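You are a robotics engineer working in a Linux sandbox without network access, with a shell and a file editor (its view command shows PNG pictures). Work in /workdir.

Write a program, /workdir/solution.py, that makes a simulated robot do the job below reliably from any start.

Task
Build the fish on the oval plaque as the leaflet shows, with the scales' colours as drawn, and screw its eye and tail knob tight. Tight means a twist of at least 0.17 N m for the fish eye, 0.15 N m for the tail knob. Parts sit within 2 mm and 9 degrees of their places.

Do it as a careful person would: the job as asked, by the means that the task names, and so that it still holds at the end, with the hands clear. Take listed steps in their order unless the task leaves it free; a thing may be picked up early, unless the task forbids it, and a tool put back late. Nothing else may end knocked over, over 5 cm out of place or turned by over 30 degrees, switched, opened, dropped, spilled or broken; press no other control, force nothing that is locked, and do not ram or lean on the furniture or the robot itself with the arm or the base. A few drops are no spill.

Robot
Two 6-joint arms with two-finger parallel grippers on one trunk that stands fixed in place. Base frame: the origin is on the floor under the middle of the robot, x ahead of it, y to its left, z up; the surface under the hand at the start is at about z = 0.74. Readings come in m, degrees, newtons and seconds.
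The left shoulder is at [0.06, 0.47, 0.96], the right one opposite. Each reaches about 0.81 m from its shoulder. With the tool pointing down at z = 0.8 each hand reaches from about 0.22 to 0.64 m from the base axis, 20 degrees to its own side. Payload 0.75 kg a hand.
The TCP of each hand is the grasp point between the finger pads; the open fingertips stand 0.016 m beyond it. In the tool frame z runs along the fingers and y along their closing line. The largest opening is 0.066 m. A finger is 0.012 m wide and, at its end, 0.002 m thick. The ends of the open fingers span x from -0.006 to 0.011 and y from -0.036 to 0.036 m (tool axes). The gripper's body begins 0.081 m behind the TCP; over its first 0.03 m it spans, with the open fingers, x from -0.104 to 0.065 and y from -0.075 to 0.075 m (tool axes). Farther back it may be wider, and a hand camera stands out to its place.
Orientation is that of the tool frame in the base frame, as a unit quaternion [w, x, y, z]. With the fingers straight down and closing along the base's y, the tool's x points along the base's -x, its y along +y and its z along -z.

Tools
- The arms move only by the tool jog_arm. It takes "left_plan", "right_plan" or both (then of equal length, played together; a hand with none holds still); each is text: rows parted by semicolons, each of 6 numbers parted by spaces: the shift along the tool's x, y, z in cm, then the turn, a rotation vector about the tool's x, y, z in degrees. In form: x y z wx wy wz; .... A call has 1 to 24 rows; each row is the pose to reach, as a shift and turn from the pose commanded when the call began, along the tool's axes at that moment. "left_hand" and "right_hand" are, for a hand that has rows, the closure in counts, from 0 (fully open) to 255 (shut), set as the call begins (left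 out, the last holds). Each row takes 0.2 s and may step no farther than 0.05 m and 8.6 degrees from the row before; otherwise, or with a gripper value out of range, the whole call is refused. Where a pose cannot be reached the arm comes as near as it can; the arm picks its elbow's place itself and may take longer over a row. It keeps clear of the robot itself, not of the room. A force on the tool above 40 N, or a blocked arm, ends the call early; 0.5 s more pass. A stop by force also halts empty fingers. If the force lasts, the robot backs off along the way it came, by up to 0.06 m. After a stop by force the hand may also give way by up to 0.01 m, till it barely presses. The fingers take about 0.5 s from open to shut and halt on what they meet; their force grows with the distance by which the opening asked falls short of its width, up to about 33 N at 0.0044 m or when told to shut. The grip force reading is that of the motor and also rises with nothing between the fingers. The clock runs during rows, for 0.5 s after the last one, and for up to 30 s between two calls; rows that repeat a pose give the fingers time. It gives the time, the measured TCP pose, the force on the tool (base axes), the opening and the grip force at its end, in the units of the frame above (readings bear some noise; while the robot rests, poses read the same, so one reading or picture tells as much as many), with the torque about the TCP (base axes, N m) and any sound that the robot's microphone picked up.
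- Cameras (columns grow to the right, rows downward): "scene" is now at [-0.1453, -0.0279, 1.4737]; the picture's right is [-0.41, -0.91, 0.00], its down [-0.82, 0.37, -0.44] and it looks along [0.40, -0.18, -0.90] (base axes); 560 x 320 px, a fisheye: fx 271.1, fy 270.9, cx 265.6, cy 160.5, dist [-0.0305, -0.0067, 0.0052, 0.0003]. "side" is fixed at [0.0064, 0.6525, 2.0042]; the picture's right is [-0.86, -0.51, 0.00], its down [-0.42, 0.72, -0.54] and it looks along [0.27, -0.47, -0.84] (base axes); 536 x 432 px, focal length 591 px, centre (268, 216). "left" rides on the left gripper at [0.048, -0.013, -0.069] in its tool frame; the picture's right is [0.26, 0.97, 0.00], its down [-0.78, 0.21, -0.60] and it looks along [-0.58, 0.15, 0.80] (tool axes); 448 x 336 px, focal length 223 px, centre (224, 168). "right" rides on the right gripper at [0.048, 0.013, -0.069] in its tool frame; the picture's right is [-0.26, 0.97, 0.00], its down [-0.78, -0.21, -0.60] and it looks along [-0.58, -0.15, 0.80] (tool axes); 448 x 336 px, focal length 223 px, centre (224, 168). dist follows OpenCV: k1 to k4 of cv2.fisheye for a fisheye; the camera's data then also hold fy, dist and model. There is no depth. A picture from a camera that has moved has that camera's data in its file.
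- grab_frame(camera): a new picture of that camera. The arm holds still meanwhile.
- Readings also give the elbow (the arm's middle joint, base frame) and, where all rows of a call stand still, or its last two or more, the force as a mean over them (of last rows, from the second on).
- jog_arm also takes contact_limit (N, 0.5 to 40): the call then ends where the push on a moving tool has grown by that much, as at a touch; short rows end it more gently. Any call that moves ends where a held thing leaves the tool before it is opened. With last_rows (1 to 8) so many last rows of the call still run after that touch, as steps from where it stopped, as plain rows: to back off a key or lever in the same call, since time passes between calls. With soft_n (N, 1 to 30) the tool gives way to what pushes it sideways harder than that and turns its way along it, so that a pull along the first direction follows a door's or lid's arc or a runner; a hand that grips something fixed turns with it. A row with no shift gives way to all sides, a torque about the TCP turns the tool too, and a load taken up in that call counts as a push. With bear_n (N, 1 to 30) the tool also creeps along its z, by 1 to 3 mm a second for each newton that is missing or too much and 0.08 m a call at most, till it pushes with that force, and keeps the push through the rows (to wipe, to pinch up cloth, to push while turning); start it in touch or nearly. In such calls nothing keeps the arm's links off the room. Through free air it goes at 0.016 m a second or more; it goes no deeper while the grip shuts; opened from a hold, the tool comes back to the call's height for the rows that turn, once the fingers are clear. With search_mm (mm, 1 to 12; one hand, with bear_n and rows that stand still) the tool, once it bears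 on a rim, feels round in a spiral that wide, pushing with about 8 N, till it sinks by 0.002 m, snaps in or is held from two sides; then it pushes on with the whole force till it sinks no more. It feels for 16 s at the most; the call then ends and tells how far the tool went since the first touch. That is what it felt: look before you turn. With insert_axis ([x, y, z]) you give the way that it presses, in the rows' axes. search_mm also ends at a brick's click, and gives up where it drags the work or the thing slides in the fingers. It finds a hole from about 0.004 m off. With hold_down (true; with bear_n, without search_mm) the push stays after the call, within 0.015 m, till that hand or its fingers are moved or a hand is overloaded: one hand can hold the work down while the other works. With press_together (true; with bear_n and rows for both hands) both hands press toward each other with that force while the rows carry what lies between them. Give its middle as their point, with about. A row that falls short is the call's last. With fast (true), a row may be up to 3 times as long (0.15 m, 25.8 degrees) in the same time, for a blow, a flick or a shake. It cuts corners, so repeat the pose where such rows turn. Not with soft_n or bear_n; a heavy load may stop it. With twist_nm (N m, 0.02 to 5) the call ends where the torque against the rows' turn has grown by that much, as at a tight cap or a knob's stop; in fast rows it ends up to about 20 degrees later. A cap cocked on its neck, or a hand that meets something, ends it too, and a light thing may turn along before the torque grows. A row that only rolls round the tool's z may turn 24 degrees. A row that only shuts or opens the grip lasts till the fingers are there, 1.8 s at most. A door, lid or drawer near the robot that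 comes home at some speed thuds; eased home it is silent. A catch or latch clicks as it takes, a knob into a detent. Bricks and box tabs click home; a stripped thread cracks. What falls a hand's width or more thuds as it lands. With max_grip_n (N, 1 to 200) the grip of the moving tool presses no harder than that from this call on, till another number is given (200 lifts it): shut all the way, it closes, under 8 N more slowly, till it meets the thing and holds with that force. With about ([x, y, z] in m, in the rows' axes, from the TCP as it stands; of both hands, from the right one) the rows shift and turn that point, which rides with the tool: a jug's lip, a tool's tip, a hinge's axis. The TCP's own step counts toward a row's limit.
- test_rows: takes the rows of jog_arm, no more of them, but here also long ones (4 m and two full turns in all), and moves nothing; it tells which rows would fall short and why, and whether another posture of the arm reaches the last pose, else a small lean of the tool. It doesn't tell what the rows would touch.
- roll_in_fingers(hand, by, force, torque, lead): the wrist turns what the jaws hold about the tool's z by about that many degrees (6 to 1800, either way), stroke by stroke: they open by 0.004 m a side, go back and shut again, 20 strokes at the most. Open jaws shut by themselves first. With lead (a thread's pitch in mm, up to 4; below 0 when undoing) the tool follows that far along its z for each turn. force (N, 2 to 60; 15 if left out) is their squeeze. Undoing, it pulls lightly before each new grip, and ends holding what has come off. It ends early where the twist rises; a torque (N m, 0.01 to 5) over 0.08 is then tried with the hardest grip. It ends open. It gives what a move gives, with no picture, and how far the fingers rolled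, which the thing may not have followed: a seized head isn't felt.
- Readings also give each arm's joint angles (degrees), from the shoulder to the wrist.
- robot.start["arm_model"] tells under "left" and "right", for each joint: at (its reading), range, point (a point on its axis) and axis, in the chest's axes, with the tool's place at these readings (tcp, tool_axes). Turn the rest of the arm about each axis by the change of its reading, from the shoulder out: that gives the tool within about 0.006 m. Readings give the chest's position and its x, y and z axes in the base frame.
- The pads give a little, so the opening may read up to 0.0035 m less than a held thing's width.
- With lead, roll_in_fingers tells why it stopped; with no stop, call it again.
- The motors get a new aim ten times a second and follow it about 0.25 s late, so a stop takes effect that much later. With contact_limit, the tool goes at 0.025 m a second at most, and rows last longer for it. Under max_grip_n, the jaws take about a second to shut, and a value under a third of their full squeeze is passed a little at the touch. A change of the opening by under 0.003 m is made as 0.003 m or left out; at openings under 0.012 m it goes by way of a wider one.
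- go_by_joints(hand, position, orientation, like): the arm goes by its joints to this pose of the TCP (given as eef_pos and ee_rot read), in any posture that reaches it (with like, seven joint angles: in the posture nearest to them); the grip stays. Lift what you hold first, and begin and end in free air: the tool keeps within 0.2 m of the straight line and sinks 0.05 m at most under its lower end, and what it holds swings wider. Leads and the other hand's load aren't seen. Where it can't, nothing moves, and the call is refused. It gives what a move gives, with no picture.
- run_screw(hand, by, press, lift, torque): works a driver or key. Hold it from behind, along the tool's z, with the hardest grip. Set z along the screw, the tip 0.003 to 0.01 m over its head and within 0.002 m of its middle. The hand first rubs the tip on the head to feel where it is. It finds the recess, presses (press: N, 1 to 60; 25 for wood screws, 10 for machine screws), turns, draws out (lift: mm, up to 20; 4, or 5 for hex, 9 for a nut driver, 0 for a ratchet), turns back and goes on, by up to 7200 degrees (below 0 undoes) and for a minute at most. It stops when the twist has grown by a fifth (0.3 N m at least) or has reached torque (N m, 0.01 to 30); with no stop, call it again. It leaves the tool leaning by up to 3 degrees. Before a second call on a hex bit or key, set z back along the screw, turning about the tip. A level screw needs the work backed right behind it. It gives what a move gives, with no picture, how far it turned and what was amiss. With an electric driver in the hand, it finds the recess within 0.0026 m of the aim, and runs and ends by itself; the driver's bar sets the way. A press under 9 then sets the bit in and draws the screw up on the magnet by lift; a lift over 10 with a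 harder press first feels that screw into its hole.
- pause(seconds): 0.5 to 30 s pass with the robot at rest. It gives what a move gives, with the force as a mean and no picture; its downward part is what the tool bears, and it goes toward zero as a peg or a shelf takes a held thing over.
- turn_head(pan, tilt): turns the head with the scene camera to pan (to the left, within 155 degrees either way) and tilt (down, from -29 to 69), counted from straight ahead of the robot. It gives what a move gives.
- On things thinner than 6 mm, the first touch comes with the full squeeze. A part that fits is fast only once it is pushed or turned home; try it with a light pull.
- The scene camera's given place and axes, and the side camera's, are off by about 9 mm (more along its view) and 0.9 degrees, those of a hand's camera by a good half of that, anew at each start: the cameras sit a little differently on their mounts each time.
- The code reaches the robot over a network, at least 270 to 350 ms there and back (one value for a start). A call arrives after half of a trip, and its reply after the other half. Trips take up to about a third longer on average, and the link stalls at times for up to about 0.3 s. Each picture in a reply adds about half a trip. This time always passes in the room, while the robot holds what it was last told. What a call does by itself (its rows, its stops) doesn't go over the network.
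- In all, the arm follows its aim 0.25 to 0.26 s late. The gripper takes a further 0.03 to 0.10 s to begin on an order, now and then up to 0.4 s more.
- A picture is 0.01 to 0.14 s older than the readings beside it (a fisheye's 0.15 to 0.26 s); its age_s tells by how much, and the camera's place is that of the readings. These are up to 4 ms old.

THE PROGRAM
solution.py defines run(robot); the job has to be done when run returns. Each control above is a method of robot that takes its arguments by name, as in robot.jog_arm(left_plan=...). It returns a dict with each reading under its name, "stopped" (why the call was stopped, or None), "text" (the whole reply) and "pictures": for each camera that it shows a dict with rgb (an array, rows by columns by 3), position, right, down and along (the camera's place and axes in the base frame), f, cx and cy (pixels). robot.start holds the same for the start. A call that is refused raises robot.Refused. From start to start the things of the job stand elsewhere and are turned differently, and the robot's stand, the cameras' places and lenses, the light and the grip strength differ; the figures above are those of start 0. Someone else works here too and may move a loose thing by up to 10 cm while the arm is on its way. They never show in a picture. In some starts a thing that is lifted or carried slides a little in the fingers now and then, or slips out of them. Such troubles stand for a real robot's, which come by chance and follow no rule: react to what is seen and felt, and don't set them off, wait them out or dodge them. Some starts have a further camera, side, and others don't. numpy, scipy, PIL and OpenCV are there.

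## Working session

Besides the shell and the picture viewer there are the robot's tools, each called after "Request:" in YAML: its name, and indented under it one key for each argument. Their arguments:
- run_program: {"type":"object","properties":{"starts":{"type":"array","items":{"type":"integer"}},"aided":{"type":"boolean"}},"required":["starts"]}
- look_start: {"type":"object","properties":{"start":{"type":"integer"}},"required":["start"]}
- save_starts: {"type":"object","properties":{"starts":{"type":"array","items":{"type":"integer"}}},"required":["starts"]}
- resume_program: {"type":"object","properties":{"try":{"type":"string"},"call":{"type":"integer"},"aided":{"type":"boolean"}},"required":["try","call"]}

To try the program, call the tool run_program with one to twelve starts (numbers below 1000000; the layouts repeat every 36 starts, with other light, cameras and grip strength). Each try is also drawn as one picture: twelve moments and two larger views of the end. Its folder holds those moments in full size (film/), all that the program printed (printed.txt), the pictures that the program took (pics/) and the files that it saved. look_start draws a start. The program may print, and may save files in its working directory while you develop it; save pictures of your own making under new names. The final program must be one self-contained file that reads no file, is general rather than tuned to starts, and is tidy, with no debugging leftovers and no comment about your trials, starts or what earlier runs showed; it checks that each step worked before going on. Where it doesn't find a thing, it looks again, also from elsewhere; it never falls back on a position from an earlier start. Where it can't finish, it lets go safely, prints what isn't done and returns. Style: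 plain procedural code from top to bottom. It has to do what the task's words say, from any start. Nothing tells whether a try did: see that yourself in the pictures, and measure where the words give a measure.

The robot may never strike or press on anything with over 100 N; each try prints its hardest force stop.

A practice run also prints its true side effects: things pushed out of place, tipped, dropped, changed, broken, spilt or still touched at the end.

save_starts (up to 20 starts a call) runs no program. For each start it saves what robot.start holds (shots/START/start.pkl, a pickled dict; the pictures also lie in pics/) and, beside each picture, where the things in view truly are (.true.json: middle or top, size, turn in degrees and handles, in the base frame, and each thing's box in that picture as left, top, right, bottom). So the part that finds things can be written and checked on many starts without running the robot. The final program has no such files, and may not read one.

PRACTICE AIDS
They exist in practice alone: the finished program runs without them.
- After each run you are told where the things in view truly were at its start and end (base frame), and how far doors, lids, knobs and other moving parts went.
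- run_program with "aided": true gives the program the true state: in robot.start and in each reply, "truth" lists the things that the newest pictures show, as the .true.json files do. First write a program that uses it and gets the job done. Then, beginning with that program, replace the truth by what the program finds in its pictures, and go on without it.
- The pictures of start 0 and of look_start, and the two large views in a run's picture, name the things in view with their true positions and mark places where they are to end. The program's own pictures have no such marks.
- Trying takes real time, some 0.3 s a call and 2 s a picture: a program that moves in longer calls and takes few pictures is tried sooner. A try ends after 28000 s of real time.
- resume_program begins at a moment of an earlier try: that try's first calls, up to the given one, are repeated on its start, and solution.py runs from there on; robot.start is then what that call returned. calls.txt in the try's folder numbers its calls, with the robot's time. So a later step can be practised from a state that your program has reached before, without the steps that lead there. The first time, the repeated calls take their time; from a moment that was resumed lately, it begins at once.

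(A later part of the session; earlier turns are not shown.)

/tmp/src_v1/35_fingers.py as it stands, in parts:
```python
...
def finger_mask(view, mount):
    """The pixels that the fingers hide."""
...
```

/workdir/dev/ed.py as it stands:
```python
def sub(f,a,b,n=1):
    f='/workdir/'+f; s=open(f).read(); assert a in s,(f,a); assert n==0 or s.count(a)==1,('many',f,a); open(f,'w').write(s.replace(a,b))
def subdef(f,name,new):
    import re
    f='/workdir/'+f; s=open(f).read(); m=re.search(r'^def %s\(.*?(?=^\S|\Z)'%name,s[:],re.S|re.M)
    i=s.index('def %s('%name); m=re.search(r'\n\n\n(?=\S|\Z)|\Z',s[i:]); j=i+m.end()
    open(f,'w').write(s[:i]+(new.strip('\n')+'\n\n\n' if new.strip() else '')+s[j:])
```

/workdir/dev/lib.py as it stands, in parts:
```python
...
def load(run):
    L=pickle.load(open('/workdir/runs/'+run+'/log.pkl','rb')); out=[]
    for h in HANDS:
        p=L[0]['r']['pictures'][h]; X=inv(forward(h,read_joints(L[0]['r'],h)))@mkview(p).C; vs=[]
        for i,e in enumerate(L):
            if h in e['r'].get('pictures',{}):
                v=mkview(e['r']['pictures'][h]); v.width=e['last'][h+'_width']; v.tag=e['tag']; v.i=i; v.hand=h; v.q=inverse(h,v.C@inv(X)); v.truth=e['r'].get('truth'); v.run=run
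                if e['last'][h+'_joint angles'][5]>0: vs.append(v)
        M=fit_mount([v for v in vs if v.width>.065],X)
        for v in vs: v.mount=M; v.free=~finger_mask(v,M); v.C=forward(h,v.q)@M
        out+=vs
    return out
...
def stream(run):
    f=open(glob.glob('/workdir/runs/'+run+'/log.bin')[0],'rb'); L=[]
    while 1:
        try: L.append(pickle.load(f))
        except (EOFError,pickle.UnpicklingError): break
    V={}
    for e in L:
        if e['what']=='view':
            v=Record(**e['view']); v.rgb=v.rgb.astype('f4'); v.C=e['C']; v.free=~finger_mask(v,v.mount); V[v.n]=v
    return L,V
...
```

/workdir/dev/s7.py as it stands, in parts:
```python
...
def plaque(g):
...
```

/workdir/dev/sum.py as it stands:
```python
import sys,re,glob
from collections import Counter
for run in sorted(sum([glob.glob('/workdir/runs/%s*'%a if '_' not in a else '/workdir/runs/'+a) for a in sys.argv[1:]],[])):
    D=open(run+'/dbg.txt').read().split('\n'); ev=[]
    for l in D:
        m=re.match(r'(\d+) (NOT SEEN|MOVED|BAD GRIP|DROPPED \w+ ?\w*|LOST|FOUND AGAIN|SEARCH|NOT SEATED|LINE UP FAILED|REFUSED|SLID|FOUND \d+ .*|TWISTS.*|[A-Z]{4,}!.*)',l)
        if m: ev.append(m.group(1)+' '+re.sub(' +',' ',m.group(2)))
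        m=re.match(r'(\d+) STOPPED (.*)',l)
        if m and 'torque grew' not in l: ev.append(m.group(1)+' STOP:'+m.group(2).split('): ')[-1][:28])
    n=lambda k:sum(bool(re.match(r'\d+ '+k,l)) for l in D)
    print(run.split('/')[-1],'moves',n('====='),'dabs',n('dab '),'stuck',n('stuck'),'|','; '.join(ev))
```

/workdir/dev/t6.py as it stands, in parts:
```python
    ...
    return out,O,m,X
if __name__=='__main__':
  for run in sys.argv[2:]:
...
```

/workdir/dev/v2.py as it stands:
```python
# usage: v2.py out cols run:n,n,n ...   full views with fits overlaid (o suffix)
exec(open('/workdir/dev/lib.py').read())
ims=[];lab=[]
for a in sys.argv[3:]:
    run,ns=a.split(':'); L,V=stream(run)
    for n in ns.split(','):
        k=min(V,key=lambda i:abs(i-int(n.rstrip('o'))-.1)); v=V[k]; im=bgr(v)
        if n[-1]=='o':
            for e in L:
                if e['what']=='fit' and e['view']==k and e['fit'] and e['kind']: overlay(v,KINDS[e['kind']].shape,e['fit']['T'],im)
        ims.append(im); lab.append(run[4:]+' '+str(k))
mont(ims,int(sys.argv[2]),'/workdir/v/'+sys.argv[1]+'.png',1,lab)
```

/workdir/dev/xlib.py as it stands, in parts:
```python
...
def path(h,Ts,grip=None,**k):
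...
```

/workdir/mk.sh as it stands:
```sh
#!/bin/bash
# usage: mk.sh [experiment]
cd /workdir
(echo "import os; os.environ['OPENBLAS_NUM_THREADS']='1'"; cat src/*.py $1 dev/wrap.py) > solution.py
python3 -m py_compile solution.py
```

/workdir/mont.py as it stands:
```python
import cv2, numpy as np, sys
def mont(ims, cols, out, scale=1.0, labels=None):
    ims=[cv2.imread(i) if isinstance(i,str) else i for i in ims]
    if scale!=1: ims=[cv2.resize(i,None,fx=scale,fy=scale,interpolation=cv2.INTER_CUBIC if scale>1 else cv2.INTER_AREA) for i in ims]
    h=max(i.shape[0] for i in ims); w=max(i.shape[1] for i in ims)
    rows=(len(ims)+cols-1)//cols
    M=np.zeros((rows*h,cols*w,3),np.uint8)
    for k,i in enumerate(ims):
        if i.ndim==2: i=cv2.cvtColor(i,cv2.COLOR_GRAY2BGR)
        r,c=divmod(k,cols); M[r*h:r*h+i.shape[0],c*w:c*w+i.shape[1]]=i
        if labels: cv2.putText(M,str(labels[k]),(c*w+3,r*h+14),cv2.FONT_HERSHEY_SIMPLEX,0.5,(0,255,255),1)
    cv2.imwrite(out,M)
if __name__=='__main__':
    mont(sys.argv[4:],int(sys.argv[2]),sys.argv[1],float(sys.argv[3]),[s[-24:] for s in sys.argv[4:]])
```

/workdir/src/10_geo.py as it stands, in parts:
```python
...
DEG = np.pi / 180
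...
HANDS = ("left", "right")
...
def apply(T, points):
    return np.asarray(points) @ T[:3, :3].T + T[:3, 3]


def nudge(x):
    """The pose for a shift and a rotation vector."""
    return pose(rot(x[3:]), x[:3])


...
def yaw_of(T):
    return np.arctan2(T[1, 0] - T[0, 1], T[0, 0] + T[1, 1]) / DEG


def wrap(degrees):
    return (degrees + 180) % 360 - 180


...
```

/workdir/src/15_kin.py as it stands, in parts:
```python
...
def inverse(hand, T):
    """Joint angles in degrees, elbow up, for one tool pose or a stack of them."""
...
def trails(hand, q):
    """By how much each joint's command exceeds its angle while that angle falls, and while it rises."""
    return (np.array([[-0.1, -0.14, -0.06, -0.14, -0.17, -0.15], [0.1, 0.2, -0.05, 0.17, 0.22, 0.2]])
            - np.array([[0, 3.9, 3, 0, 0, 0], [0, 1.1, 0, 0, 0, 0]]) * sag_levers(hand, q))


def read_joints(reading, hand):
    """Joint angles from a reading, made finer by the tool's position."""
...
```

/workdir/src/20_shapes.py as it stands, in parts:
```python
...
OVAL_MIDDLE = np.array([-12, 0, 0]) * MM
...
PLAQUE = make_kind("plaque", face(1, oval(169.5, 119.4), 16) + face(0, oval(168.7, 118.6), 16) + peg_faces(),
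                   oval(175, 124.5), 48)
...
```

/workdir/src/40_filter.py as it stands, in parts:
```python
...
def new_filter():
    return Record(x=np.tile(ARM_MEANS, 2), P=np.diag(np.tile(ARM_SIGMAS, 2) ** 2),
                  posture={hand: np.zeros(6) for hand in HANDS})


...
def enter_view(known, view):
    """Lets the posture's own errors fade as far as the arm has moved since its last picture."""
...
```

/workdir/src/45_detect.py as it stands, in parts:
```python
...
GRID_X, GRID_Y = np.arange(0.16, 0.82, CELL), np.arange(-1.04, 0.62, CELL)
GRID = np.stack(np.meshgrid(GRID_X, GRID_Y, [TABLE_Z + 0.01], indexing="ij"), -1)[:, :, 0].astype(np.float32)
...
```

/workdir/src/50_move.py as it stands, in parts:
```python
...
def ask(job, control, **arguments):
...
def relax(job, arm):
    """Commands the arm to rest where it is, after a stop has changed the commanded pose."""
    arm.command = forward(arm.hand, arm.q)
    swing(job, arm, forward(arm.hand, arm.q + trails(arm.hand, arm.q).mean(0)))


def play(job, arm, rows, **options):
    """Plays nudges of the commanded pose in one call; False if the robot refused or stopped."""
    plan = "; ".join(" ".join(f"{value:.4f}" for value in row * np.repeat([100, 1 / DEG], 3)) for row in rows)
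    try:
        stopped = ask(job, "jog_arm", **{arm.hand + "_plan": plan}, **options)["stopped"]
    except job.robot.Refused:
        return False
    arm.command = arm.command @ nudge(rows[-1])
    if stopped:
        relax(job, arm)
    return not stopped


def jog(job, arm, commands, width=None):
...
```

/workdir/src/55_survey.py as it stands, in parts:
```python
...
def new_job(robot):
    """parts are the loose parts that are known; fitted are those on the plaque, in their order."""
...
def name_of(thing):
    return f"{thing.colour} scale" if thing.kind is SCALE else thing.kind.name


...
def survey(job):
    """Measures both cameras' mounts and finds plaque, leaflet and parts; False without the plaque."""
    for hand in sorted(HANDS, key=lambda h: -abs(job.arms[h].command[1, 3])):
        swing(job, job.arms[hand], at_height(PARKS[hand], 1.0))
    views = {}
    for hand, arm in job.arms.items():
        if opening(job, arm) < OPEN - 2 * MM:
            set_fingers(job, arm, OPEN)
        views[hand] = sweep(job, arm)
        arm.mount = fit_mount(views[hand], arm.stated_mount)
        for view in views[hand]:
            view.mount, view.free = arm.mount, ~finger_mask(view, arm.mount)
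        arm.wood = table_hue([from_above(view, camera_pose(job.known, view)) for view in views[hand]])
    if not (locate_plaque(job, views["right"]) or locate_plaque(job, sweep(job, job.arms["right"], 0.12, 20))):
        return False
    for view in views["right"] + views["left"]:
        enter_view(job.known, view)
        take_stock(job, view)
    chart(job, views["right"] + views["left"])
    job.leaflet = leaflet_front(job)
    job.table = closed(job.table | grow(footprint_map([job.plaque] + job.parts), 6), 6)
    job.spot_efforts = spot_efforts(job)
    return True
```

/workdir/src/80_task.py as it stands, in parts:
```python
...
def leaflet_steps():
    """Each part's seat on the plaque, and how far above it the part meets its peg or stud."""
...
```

View /workdir/start0/pics/000_side.png

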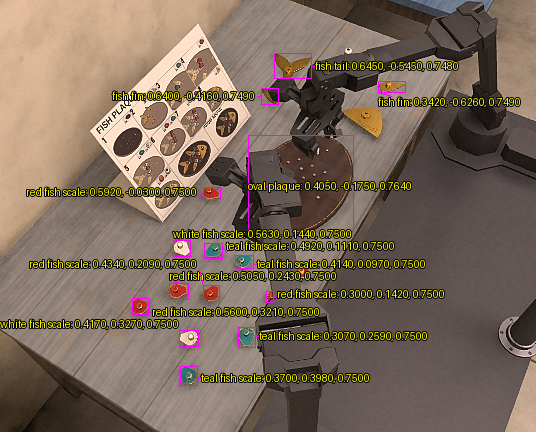

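```bash
cd /workdir && python3 dev/sum.py 020 | cut -c1-900; cat dev/j6.py; grep -n "sighted" runs/020_start14/dbg.txt | tail -16 | sed -E 's/ +/ /g'
```

```text
020_start14 moves 20 dabs 10 stuck 1 | 44 FOUND 20 ['tail knob']
020_start2 moves 28 dabs 27 stuck 7 | 44 FOUND 17 ['fin', 'fin', 'tail knob']; 62 SLID; 69 SEARCH; 72 REFUSED; 73 REFUSED; 74 REFUSED; 100 SEARCH; 226 SLID; 243 SLID; 287 SLID; 411 NOT SEEN; 416 FOUND AGAIN; 437 SLID; 521 SLID; 657 SLID; 690 SEARCH; 693 REFUSED; 694 REFUSED; 695 REFUSED; 721 SEARCH; 829 TWISTS [ 0.05 0.04 0.03 -0.01 0.03 -0.01 -0.07 -0.06 -0.16 -0.13 -0.08 -0.06]; 848 TWISTS [ 0.09 0.07 0.13 0.06 -0.01 0.04 -0.05 -0.14 -0.17 -0.07 -0.09 -0.06]; 869 TWISTS [ 0.1 0.1 0.15 0.1 0.02 0.06 0.03 -0.06 -0.07 -0.08 -0.13 -0.14]; 888 TWISTS [ 0.14 0.17 0.17 0.17 0.03 0.14 0.13 0.07 -0.18 0.03 0.05 0.05]; 889 STOP:the held thing left the tool; 908 LOST; 908 SEARCH; 914 REFUSED; 940 SEARCH; 941 REFUSED; 942 REFUSED; 943 REFUSED; 969 SEARCH; 989 REFUSED; 990 REFUSED; 991 REFUSED; 998 SEARCH; 1017 SEARCH; 1022 REFUSED
020_start20 moves 30 dabs 28 stuck 12 | 44 FOUND 20 ['white scale', 'white scale', 'white scale']; 137 SLID; 190 NOT SEEN; 193 FOUND AGAIN; 271 DROPPED white scale; 279 LOST; 306 SLID; 374 SLID; 399 SLID; 457 NOT SEEN; 465 LOST; 492 SLID; 627 SLID; 689 SEARCH; 705 REFUSED; 706 REFUSED; 707 REFUSED; 720 SEARCH; 721 REFUSED; 722 REFUSED; 723 REFUSED; 749 SEARCH; 754 REFUSED; 780 SEARCH; 798 REFUSED; 811 SEARCH; 825 REFUSED; 826 REFUSED; 827 REFUSED; 840 SEARCH; 841 REFUSED; 842 REFUSED; 843 REFUSED; 869 SEARCH; 874 REFUSED; 900 SEARCH; 918 REFUSED
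020_start27 moves 8 dabs 29 stuck 28 | 44 FOUND 18 ['fin', 'fin', 'teal scale', 'white scale', 'teal scale', 'white scale', 'teal scale', 'teal scale', 'white scale', 'head']; 60 LINE UP FAILED; 65 LINE UP FAILED; 70 LINE UP FAILED; 91 LINE UP FAILED; 96 LINE UP FAILED; 101 LINE UP FAILED; 120 STOP:the held thing left the tool; 121 DROPPED fin; 125 FOUND AGAIN; 146 SEARCH; 149 REFUSED; 150 REFUSED; 151 REFUSED; 177 SEARCH; 197 REFUSED; 198 REFUSED; 199 REFUSED; 206 SEARCH; 230 REFUSED; 237 SEARCH; 242 REFUSED; 257 MOVED; 262 NOT SEEN; 265 FOUND AGAIN
020_start3 moves 32 dabs 25 stuck 4 | 44 FOUND 20 ['white scale', 'white scale', 'white scale']; 243 NOT SEEN; 251 LOST; 409 SLID; 452 SLID; 665 SLID; 781 TWISTS [0.21 0.34]; 859 TWISTS [0.1 0.4]
020_start9 moves 18 dabs 36 stuck 23 | 44 FOUND 18 ['red scale', 'red scale', 'red scale', 'red scale', 'red scale', 'red scale']; 71 SLID; 135 STOP:the held thing left the tool; 136 DROPPED fin; 140 FOUND AGAIN; 285 MOVED; 296 SLID; 457 STOP:the held thing left the tool; 458 LINE UP FAILED; 458 DROPPED teal scale; 465 LOST; 465 SEARCH; 467 REFUSED; 468 REFUSED; 469 REFUSED; 495 SEARCH; 500 REFUSED; 526 SEARCH; 544 REFUSED; 557 SEARCH; 571 REFUSED; 572 REFUSED; 573 REFUSED; 586 SEARCH; 587 REFUSED; 588 REFUSED; 589 REFUSED; 615 SEARCH; 620 REFUSED; 646 SEARCH; 664 REFUSED
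exec(open('/workdir/dev/lib.py').read())
for run in sys.argv[1:]:
  L,V=stream(run); calls=[e for e in L if e['what']=='call']
  for h in HANDS:
    R=[]; q0=None
    for e,n in zip(calls,calls[1:]):
        if 'time' not in e['r']: continue
        q=read_joints(e['r'],h)
        if e['name']=='jog_arm' and h+'_plan' in e['k'] and not e['r']['stopped'] and 'bear_n' not in e['k'] and e['r'][h+'_wrist_force'][2]<5:
            rows=np.array([r.split() for r in e['k'][h+'_plan'].split(';')],float)/np.repeat([100,1/DEG],3)
            Q=inverse(h,np.array([e['before'][h]]+[e['before'][h]@nudge(r) for r in rows]))
            tr=Q[-1]-q; mv=q-q0
            d=np.array([next((np.sign(Q[-1,j]-Q[i,j]) for i in range(len(Q)-2,0,-1) if abs(Q[-1,j]-Q[i,j])>.5),0) for j in range(6)])
            R.append((tr,d,sag_levers(h,q)))
        q0=q
    if len(R)<20: continue
    tr,d,lv=map(np.array,zip(*R)); o=''
    for j in range(6):
        for s in (1,-1):
            m=d[:,j]==s
            if j in (1,2):
                c=np.polyfit(lv[m,j]-(.4 if j==1 else .22),tr[m,j],1); o+=' j%d%+d %.2f%+.1fL(%.2f)'%(j+1,s,c[1],c[0],np.std(np.polyval(c,lv[m,j]-(.4 if j==1 else .22))-tr[m,j]))
            else: o+=' j%d%+d %.2f'%(j+1,s,np.median(tr[m,j]))
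    print(run,h[0],o)
501:416 sighted [ 2.28 -1.15 -2.03 0.13 0.31 0.11] tool off [ 0.1 -0.53 -3.36 0.5 -0.2 -0.05]
503:418 sighted [ 2.17 -1.1 -1.97 0.13 0.25 0.09] tool off [-0.09 -0.36 -3.28 0.5 -0.3 -0.09]
506:422 sighted [-0.57 -0.04 0.29 0.07 -0.03 -0.28] tool off [ -2.4 -1.42 -43.21 -0.08 -0.56 -0.29]
508:424 sighted [-0.67 0.27 0.14 0.06 -0.02 -0.21] tool off [ -2.38 -2.2 -20.92 0.16 -0.86 0.01]
510:426 sighted [-0.37 -0.04 0.17 0.14 0.15 -0.24] tool off [-1.93 -1.86 -4.39 0.39 -0.68 -0.03]
512:428 sighted [-0.42 0.12 0.26 0.07 0.1 -0.03] tool off [-0.5 -0.31 -2.76 0.07 -0.6 0.3 ]
514:430 sighted [-0.52 0.01 -0.12 0.06 0.18 -0.16] tool off [-0.18 -0.15 -2.66 0.12 -0.42 -0.24]
516:432 sighted [-0.52 0.27 0.49 -0.03 0.12 -0.26] tool off [-0.1 -0.13 -2.38 0.19 -0.56 0.04]
518:434 sighted [-0.41 0.3 0.58 -0.12 0.2 0.11] tool off [-0.11 -0.11 -2.04 0.43 -0.5 0.34]
521:438 sighted [ 0.2 -0.03 0.12 0.13 -0.03 0.17] tool off [ -3.84 0.6 -43.01 -0.17 -0.23 -0.05]
523:440 sighted [ 0.47 -0.28 0.54 0.15 0.05 0.4 ] tool off [ -0.69 -1. -19.31 0.39 -0.17 0.34]
525:442 sighted [ 0.44 -0.44 0.35 0.14 0.11 0.14] tool off [-1.6 -2.24 -7.08 0.92 -0.6 -0.34]
527:444 sighted [ 0.34 -0.38 0.11 0.17 0.17 0.2 ] tool off [-1.87 -1.24 -6.63 0.67 -0.66 -0.17]
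529:446 sighted [ 0.18 -0.26 -0.42 0.16 0.21 0.25] tool off [-0.64 -0.3 -4.94 0.55 -0.45 -0.1 ]
531:448 sighted [ 0.37 -0.33 -0.15 0.15 0.24 0.32] tool off [-0.59 -0.21 -4.3 0.55 -0.4 -0.04]
533:450 sighted [ 0.3 -0.36 -0.15 0.2 0.25 0.28] tool off [-0.47 -0.17 -4.09 0.46 -0.37 -0.1 ]
```

```bash
cd /workdir && python3 dev/j6.py 020_start14 020_start2 020_start3 020_start9 020_start20; cat > dev/j7.py <<'E'
exec(open('/workdir/dev/lib.py').read())
run,a,b,h=sys.argv[1],int(sys.argv[2]),int(sys.argv[3]),sys.argv[4]
L,V=stream(run); q0=None
for e in L:
    if e['what']=='call' and 'time' in e['r']:
        q=read_joints(e['r'],h)
        if a<=e['n']<=b and h+'_plan' in e['k']:
            rows=np.array([r.split() for r in e['k'][h+'_plan'].split(';')],float)/np.repeat([100,1/DEG],3)
            Q=inverse(h,np.array([e['before'][h]]+[e['before'][h]@nudge(r) for r in rows]))
            print(e['n'],len(rows),'q',q,'trail',Q[-1]-q,'moved',q-q0,'F',e['r'][h+'_wrist_force'], 'model',trails(h,q)[:,1:3].ravel())
        q0=q
E
python3 dev/j7.py 020_start14 420 452 right
```

```text
020_start14 l  j1+1 0.22 j1-1 -0.10 j2+1 -0.23-0.9L(0.20) j2-1 -1.73-4.2L(0.11) j3+1 -0.03-0.0L(0.26) j3-1 -0.80-0.7L(0.17) j4+1 -0.08 j4-1 -0.09 j5+1 0.28 j5-1 -0.28 j6+1 0.03 j6-1 0.16
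020_start14 r  j1+1 0.01 j1-1 -0.04 j2+1 -0.23+2.7L(0.63) j2-1 -1.73-0.1L(0.76) j3+1 0.01-11.1L(0.73) j3-1 -0.17-21.2L(1.12) j4+1 0.19 j4-1 -0.08 j5+1 0.21 j5-1 -0.11 j6+1 0.26 j6-1 -0.05
020_start2 l  j1+1 0.13 j1-1 -0.02 j2+1 -0.21-1.2L(0.17) j2-1 -1.70-4.2L(0.13) j3+1 -0.13-0.3L(0.31) j3-1 -0.66-0.3L(0.25) j4+1 0.11 j4-1 -0.10 j5+1 0.07 j5-1 -0.20 j6+1 0.00 j6-1 -0.18
020_start2 r  j1+1 0.05 j1-1 -0.08 j2+1 -0.28-1.0L(0.16) j2-1 -1.78-4.4L(0.17) j3+1 0.06-2.7L(0.23) j3-1 -0.70+0.8L(0.22) j4+1 0.20 j4-1 -0.04 j5+1 0.13 j5-1 -0.24 j6+1 0.31 j6-1 -0.19
020_start3 l  j1+1 0.07 j1-1 -0.02 j2+1 -0.23-0.4L(0.16) j2-1 -1.51-4.3L(0.17) j3+1 0.00-4.4L(0.26) j3-1 -0.88-2.8L(0.27) j4+1 0.05 j4-1 -0.07 j5+1 0.16 j5-1 -0.14 j6+1 0.01 j6-1 -0.34
020_start3 r  j1+1 0.03 j1-1 -0.09 j2+1 -0.28-1.1L(0.17) j2-1 -1.65-5.2L(0.20) j3+1 0.08-1.1L(0.28) j3-1 -0.79+1.1L(0.32) j4+1 0.35 j4-1 0.03 j5+1 0.07 j5-1 -0.27 j6+1 0.20 j6-1 -0.15
020_start9 l  j1+1 0.32 j1-1 -0.11 j2+1 -0.53-1.5L(0.13) j2-1 -1.80-7.0L(0.18) j3+1 0.48+1.1L(0.06) j3-1 -0.84+10.6L(0.28) j4+1 -0.15 j4-1 -0.09 j5+1 0.03 j5-1 -0.49 j6+1 0.42 j6-1 0.32
020_start9 r  j1+1 0.06 j1-1 -0.06 j2+1 -0.20-1.0L(0.14) j2-1 -1.59-3.9L(0.14) j3+1 -0.07-2.1L(0.19) j3-1 -0.87-2.6L(0.25) j4+1 0.16 j4-1 -0.09 j5+1 0.21 j5-1 -0.16 j6+1 0.18 j6-1 -0.04
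020_start20 l  j1+1 0.18 j1-1 -0.10 j2+1 -0.22-1.0L(0.16) j2-1 -1.66-4.8L(0.19) j3+1 0.05-2.4L(0.20) j3-1 -0.69-1.1L(0.27) j4+1 0.00 j4-1 -0.31 j5+1 0.08 j5-1 -0.30 j6+1 0.17 j6-1 -0.12
020_start20 r  j1+1 -0.03 j1-1 -0.13 j2+1 -0.21-1.5L(0.18) j2-1 -1.75-4.2L(0.19) j3+1 0.02-0.1L(0.30) j3-1 -0.73-1.6L(0.31) j4+1 0.25 j4-1 -0.02 j5+1 0.21 j5-1 -0.17 j6+1 0.27 j6-1 -0.03
420 7 q [ 61.84  49.23  55.    15.91  62.79 -46.4 ] trail [ 0.15 -1.38 -2.03 -0.    0.77  0.52] moved [-0.05 -6.07 -1.1  -0.99  6.49  1.4 ] F [0.7, 2.8, -4.8] model [-2.4  -1.   -0.44 -0.05]
421 9 q [64.99 55.32 47.08  5.5  68.97 -9.4 ] trail [ 0.22  1.19 -2.53 -0.1   1.39  0.36] moved [  3.14   6.09  -7.92 -10.42   6.19  37.  ] F [0.2, 0.4, 2.1] model [-2.44 -0.98 -0.45 -0.05]
423 5 q [64.97 57.55 47.09  5.39 66.41 -9.1 ] trail [ 0.32  0.88 -2.65 -0.23  1.13  0.52] moved [-0.02  2.23  0.01 -0.1  -2.56  0.3 ] F [-6.2, -13.2, 1.7] model [-2.45 -0.98 -0.45 -0.05]
425 4 q [65.07 59.36 46.81  5.19 64.73 -8.9 ] trail [ 0.19  0.59 -2.18  0.02  1.1   0.19] moved [ 0.11  1.8  -0.28 -0.2  -1.68  0.2 ] F [-6.5, -14.6, 2.0] model [-2.45 -0.97 -0.45 -0.05]
427 1 q [65.14 59.39 47.06  5.51 64.66 -8.9 ] trail [ 0.11  0.2  -1.71  0.11  0.88  0.07] moved [ 0.07  0.03  0.25  0.32 -0.06  0.  ] F [1.1, 3.3, 1.1] model [-2.45 -0.97 -0.45 -0.05]
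429 1 q [65.12 59.39 47.1   5.6  64.71 -9.3 ] trail [ 0.11  0.33 -2.05 -0.08  1.15 -0.01] moved [-0.02  0.01  0.04  0.09  0.04 -0.4 ] F [-2.5, -5.6, 0.8] model [-2.45 -0.97 -0.45 -0.05]
431 1 q [65.12 59.42 47.05  5.61 64.74 -8.9 ] trail [ 0.1   0.28 -1.87  0.05  0.92  0.05] moved [-0.    0.03 -0.05  0.    0.04  0.4 ] F [-0.7, -0.3, -0.5] model [-2.45 -0.97 -0.45 -0.05]
433 1 q [65.1  59.42 47.05  5.6  64.79 -8.9 ] trail [ 0.05  0.39 -2.24  0.21  1.29 -0.17] moved [-0.02 -0.   -0.   -0.    0.05  0.  ] F [-0.5, -0.8, 0.2] model [-2.45 -0.97 -0.45 -0.05]
435 1 q [65.11 59.44 47.    5.6  65.13 -9.4 ] trail [-0.17  0.34 -2.14  0.49  0.95 -0.22] moved [ 0.01  0.02 -0.05  0.    0.34 -0.5 ] F [-0.2, -1.0, 1.3] model [-2.45 -0.97 -0.45 -0.05]
436 7 q [64.91 53.08 46.54  5.6  71.15 -9.3 ] trail [ 0.1  -0.73 -3.56  0.    1.86  0.16] moved [-0.2  -6.36 -0.46 -0.    6.02  0.1 ] F [1.1, 2.8, -5.5] model [-2.43 -1.   -0.45 -0.05]
437 9 q [ 63.64  57.9   41.89  10.02  73.85 -41.9 ] trail [ 0.02  0.65 -1.49  0.01  0.39  0.36] moved [ -1.27   4.81  -4.65   4.41   2.7  -32.6 ] F [-0.1, 0.2, 3.6] model [-2.45 -0.98 -0.45 -0.05]
439 5 q [ 63.66  59.28  43.58   9.69  70.19 -41.9 ] trail [ 0.22  0.89 -2.28 -0.12  0.88  0.28] moved [ 0.02  1.38  1.69 -0.33 -3.66  0.  ] F [-0.4, -4.1, 2.7] model [-2.45 -0.97 -0.45 -0.05]
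441 4 q [ 63.71  60.41  43.92   9.7   68.22 -42.3 ] trail [ 0.16  0.9  -2.25  0.31  0.83 -0.15] moved [ 0.05  1.13  0.34  0.01 -1.97 -0.4 ] F [-1.9, -4.6, 2.1] model [-2.46 -0.97 -0.45 -0.05]
443 2 q [ 63.78  60.47  43.98  10.    67.99 -42.3 ] trail [ 0.1   0.74 -2.06  0.13  1.21  0.44] moved [ 0.07  0.06  0.06  0.29 -0.22  0.  ] F [1.5, 3.4, 2.3] model [-2.46 -0.97 -0.45 -0.05]
445 2 q [ 63.78  60.48  44.21   9.99  67.82 -42.3 ] trail [ 0.09  0.73 -2.22  0.17  1.23  0.37] moved [ 0.    0.01  0.23 -0.   -0.17  0.  ] F [1.8, 3.2, 0.7] model [-2.46 -0.97 -0.45 -0.05]
447 1 q [ 63.8   60.51  44.4   10.    67.74 -42.3 ] trail [ 0.03  0.79 -2.47  0.24  1.24  0.28] moved [ 0.02  0.04  0.19  0.01 -0.08  0.  ] F [2.0, 1.8, 2.3] model [-2.45 -0.97 -0.45 -0.05]
449 1 q [ 63.8   60.51  44.46  10.01  67.7  -42.4 ] trail [-0.05  0.68 -2.38  0.29  1.24  0.23] moved [ 0.   -0.    0.06  0.   -0.04 -0.1 ] F [-2.2, -3.2, 0.4] model [-2.45 -0.97 -0.45 -0.05]
451 1 q [ 63.79  60.61  44.71  10.1   67.61 -42.5 ] trail [-0.05  0.54 -2.53  0.15  1.22  0.42] moved [-0.02  0.09  0.25  0.09 -0.09 -0.1 ] F [1.9, 4.6, 0.5] model [-2.45 -0.97 -0.45 -0.05]
452 7 q [ 63.72  54.77  43.18   9.81  74.29 -41.8 ] trail [ 0.02 -1.14 -2.66 -0.05  1.24  0.29] moved [-0.07 -5.83 -1.53 -0.29  6.68  0.7 ] F [3.6, 6.1, -4.6] model [-2.44 -0.99 -0.45 -0.05]
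```

```bash
cd /workdir && python3 dev/j7.py 020_start14 300 345 right | cut -c1-150; cat > dev/j8.py <<'E'
exec(open('/workdir/dev/lib.py').read())
import re
from collections import Counter
for run in sys.argv[1:]:
    L,V=stream(run); C=Counter(); ex={}
    for e in L:
        if e['what']=='call':
            for l in e['r']['text'].split('\n'):
                k=re.sub(r'-?[\d.]+','#',l)[:60]; C[k]+=1; ex.setdefault(k,(e['n'],l))
    print(run)
    for k,c in C.items():
        if c<100: print('  ',c,ex[k])
E
python3 dev/j8.py 020_start14 020_start3 | cut -c1-400
```

```text
300 3 q [ 47.3   28.25 106.13  13.6   38.83 -49.5 ] trail [-0.1  -0.32 -0.08  0.21 -0.06  0.06] moved [ 0.    0.05  0.14  0.1  -0.36 -0.2 ] F [1.2, 0.
301 3 q [ 47.2   25.5  105.18  12.7   42.62 -48.4 ] trail [-0.   -2.11 -0.41  0.12  0.03 -0.05] moved [-0.1  -2.75 -0.95 -0.9   3.79  1.1 ] F [0.3, 0.
302 2 q [ 47.23  23.29 104.68  12.61  45.1  -48.1 ] trail [ 0.14 -1.83 -0.52 -0.1   0.04  0.18] moved [ 0.03 -2.21 -0.5  -0.09  2.48  0.3 ] F [1.6, 1.
304 3 q [ 47.24  22.42 103.94  12.21  46.86 -47.7 ] trail [ 0.08 -1.96 -0.5  -0.   -0.02  0.14] moved [ 0.01 -0.87 -0.74 -0.4   1.76  0.4 ] F [1.9, 0.
305 13 q [66.01 64.31 33.16  5.9  58.12 -3.5 ] trail [ 0.04 -0.71  0.21 -0.17 -0.71  0.14] moved [ 18.78  41.89 -70.79  -6.31  11.26  44.2 ] F [-4.1, 
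307 4 q [65.58 68.33 28.8   7.   58.54 -5.4 ] trail [-0.19 -0.2  -1.36  0.18  0.34 -0.18] moved [-0.43  4.02 -4.36  1.09  0.42 -1.9 ] F [-7.1, -16.0, 
309 3 q [65.45 69.28 28.5   7.39 57.4  -6.  ] trail [-0.15  1.5  -3.36  0.15  1.52  0.08] moved [-0.13  0.95 -0.3   0.39 -1.14 -0.6 ] F [0.0, -2.1, 4.
311 2 q [65.42 69.26 28.47  7.41 57.49 -6.1 ] trail [-0.15  1.71 -3.75  0.2   1.83  0.1 ] moved [-0.03 -0.02 -0.02  0.02  0.08 -0.1 ] F [-3.0, -5.8, 4
313 2 q [65.37 69.01 27.2   7.39 58.6  -6.  ] trail [-0.08  2.2  -3.02  0.03  1.16  0.44] moved [-0.05 -0.25 -1.27 -0.01  1.11  0.1 ] F [-13.9, -30.3,
315 4 q [65.35 69.19 27.8   7.59 58.11 -5.8 ] trail [-0.05  2.48 -4.66  0.01  2.34  0.37] moved [-0.02  0.18  0.6   0.2  -0.49  0.2 ] F [-2.4, -6.1, 6
317 3 q [65.35 68.9  26.9   7.49 58.7  -5.7 ] trail [-0.03  3.02 -4.13 -0.03  1.87  0.19] moved [-0.   -0.29 -0.9  -0.1   0.6   0.1 ] F [-11.7, -27.5,
319 5 q [65.34 69.23 28.26  7.91 57.8  -6.1 ] trail [-0.07  2.61 -5.42 -0.07  2.76  0.31] moved [-0.01  0.33  1.36  0.42 -0.91 -0.4 ] F [-0.5, -0.7, 3
320 6 q [65.28 62.47 30.88  7.7  60.79 -6.1 ] trail [-0.02  1.25 -7.67 -0.12  4.04  0.62] moved [-0.06 -6.76  2.61 -0.22  2.99  0.  ] F [2.9, 4.6, -5.
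321 19 q [ -2.31  -2.3  124.56   5.2   56.87  -0.9 ] trail [ 0.77  0.03 -1.08 -0.87  0.55  1.08] moved [-67.59 -64.77  93.68  -2.5   -3.91   5.2 ] F [
339 21 q [ 64.8   53.54  50.53   8.1   67.45 -25.2 ] trail [ 0.08  0.91 -1.87  0.09  0.77  0.21] moved [ 67.17  55.6  -73.64   2.88  10.34 -24.2 ] F [
341 5 q [ 64.37  57.72  46.82   7.79  67.11 -25.6 ] trail [-0.07  0.83 -2.66 -0.03  1.19  0.03] moved [-0.43  4.17 -3.71 -0.31 -0.35 -0.4 ] F [-5.9, -
343 4 q [ 64.39  59.26  46.78   7.9   65.4  -25.8 ] trail [-0.07  0.77 -2.42  0.28  0.92 -0.3 ] moved [ 0.01  1.55 -0.03  0.11 -1.71 -0.2 ] F [-7.1, -
345 1 q [ 64.29  59.29  46.79   8.3   65.59 -26.5 ] trail [-0.12  0.69 -2.43  0.29  1.28  0.04] moved [-0.1   0.02  0.    0.4   0.19 -0.7 ] F [1.3, 2.
020_start14
   24 (52, 'left_mean force: [0.52, -0.13, -0.46]')
   24 (52, 'right_mean force: [-7.35, 0.88, 1.81]')
   51 (142, "left joints allow a turn about the tool's z of: [290.0, -50.0]")
   1 (317, 'right hand out of reach, approached as far as the arm can: row 3 (row 3: joint 2 at its end (1 is at the shoulder); short by 0.005 m and 1.0 degrees)')
020_start3
   96 (52, 'left_mean force: [0.77, -0.11, -0.38]')
   96 (52, 'right_mean force: [-3.42, 0.94, 3.52]')
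   2 (773, 'stopped in row 24 (right hand): the torque grew by the amount asked; the commanded pose is now the measured one')
```

```bash
cd /workdir && cat > dev/sv.py <<'E'
exec(open('/workdir/dev/lib.py').read())
from collections import Counter
def dbg(*a): pass
def first_views(run,n=20):
    f=open('/workdir/runs/'+run+'/log.bin','rb'); V=[]; truth={}
    while len(V)<n:
        try: e=pickle.load(f)
        except EOFError: break
        if e['what']=='view':
            v=Record(**e['view']); v.rgb=v.rgb.astype('f4'); V.append(v)
        if e['what']=='call':
            for t in e['r'].get('truth') or []: truth[(t['name'],round(t['centre'][0],2),round(t['centre'][1],2))]=t
    return V,list(truth.values())
def replay(run,verbose=False):
    V,truth=first_views(run); it=iter(V); G=globals()
    job=Record(robot=None,reading={h+'_width':.066 for h in HANDS},known=new_filter(),arms={},plaque=None,parts=[],fitted=[],table=np.zeros(GRID.shape[:2],bool),paper=np.zeros(GRID.shape[:2],bool),leaflet=np.full(len(GRID_Y),np.inf))
    for h in HANDS:
        m=[v.mount for v in V if v.hand==h][0]
        job.arms[h]=Record(hand=h,command=np.eye(4),stated_mount=m,mount=m,wood=None,load=None)
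    def look(job,arm):
        v=next(it); v.mount=arm.mount; v.free=~finger_mask(v,arm.mount); enter_view(job.known,v); return v
    G['look']=look; G['swing']=lambda *a:True; G['spot_efforts']=lambda j:None
    try: ok=survey(job)
    except StopIteration: ok=False
    job.V=V; job.truth=truth; job.ok=ok
    return job
def report(run,job):
    if not job.ok: print(run,'NO PLAQUE'); return
    want=Counter(name_of(s) for s in leaflet_steps()); have=Counter(name_of(p) for p in job.parts)
    t=[t for t in job.truth if 'plaque' in t['name']]
    pe=(apply(job.plaque.T,OVAL_MIDDLE)[:2]-t[0]['centre'][:2])*1e3 if t else None
    print(run,'missing',dict(want-have),'extra',dict(have-want),'plaque',pe,t and '%.1f'%wrap(yaw_of(job.plaque.T)-t[0]['yaw']),flush=True)
if __name__=='__main__' and sys.argv[0].endswith('sv.py'):
    for run in sorted(sum([[os.path.basename(r) for r in glob.glob('/workdir/runs/%s%s'%(a,'' if '_' in a else '_*'))] for a in sys.argv[1:]],[])):
        report(run,replay(run))
E
time python3 dev/sv.py 020; python3 dev/v2.py a 3 020_start27:17,19,21,23,25,27,29,31,33
```

```text
020_start14 missing {} extra {'tail knob': 1} plaque [-3.49 -5.26] -0.0
020_start2 missing {'fin': 1, 'tail knob': 1} extra {} plaque [ 0.06 -3.26] 0.1
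020_start20 missing {} extra {'white scale': 1} plaque [-4.77 -3.29] 0.4
020_start27 missing {'fin': 1, 'teal scale': 2, 'head': 1} extra {'white scale': 3} plaque [44.51 -0.34] -0.6
020_start3 missing {} extra {'white scale': 1} plaque [-6.18  0.68] -0.3
020_start9 missing {'red scale': 1} extra {} plaque [ -1.24 -10.92] -1.5
real	1m23.467s
user	1m23.300s
sys	0m0.148s
```

View /workdir/v/a.png

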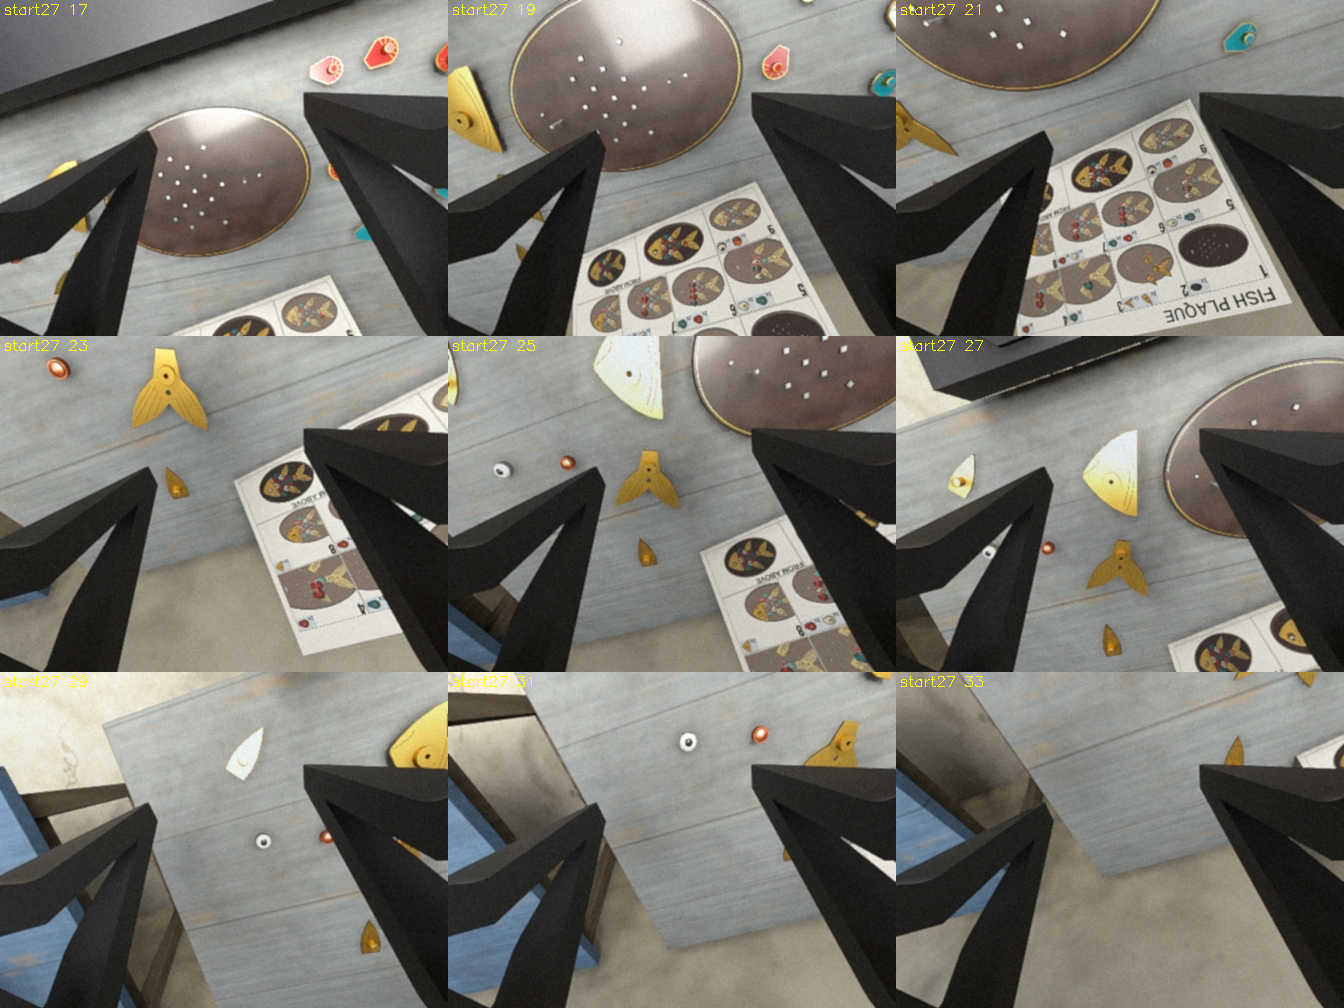

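```bash
cd /workdir && python3 - <<'E'
import sys; sys.path.insert(0,'dev')
from ed import *
subdef('src/50_move.py','play','''
def play(job, arm, rows, **options):
    """Plays nudges of the commanded pose in one call; False if the robot refused or stopped."""
    plan = "; ".join(" ".join(f"{value:.4f}" for value in row * np.repeat([100, 1 / DEG], 3)) for row in rows)
    try:
        reply = ask(job, "jog_arm", **{arm.hand + "_plan": plan}, **options)
    except job.robot.Refused:
        return False
    arm.command = arm.command @ nudge(rows[-1])
    if reply["stopped"] or "out of reach" in reply["text"]:
        relax(job, arm)
    return not reply["stopped"]
''')
sub('src/50_move.py','after a stop has changed the commanded pose','after the robot has changed the commanded pose')
E
cat > dev/x9.py <<'E'
def run(robot):
    job = new_job(robot)
    survey(job)
E
./mk.sh dev/x9.py
```

```text
(no output)
```

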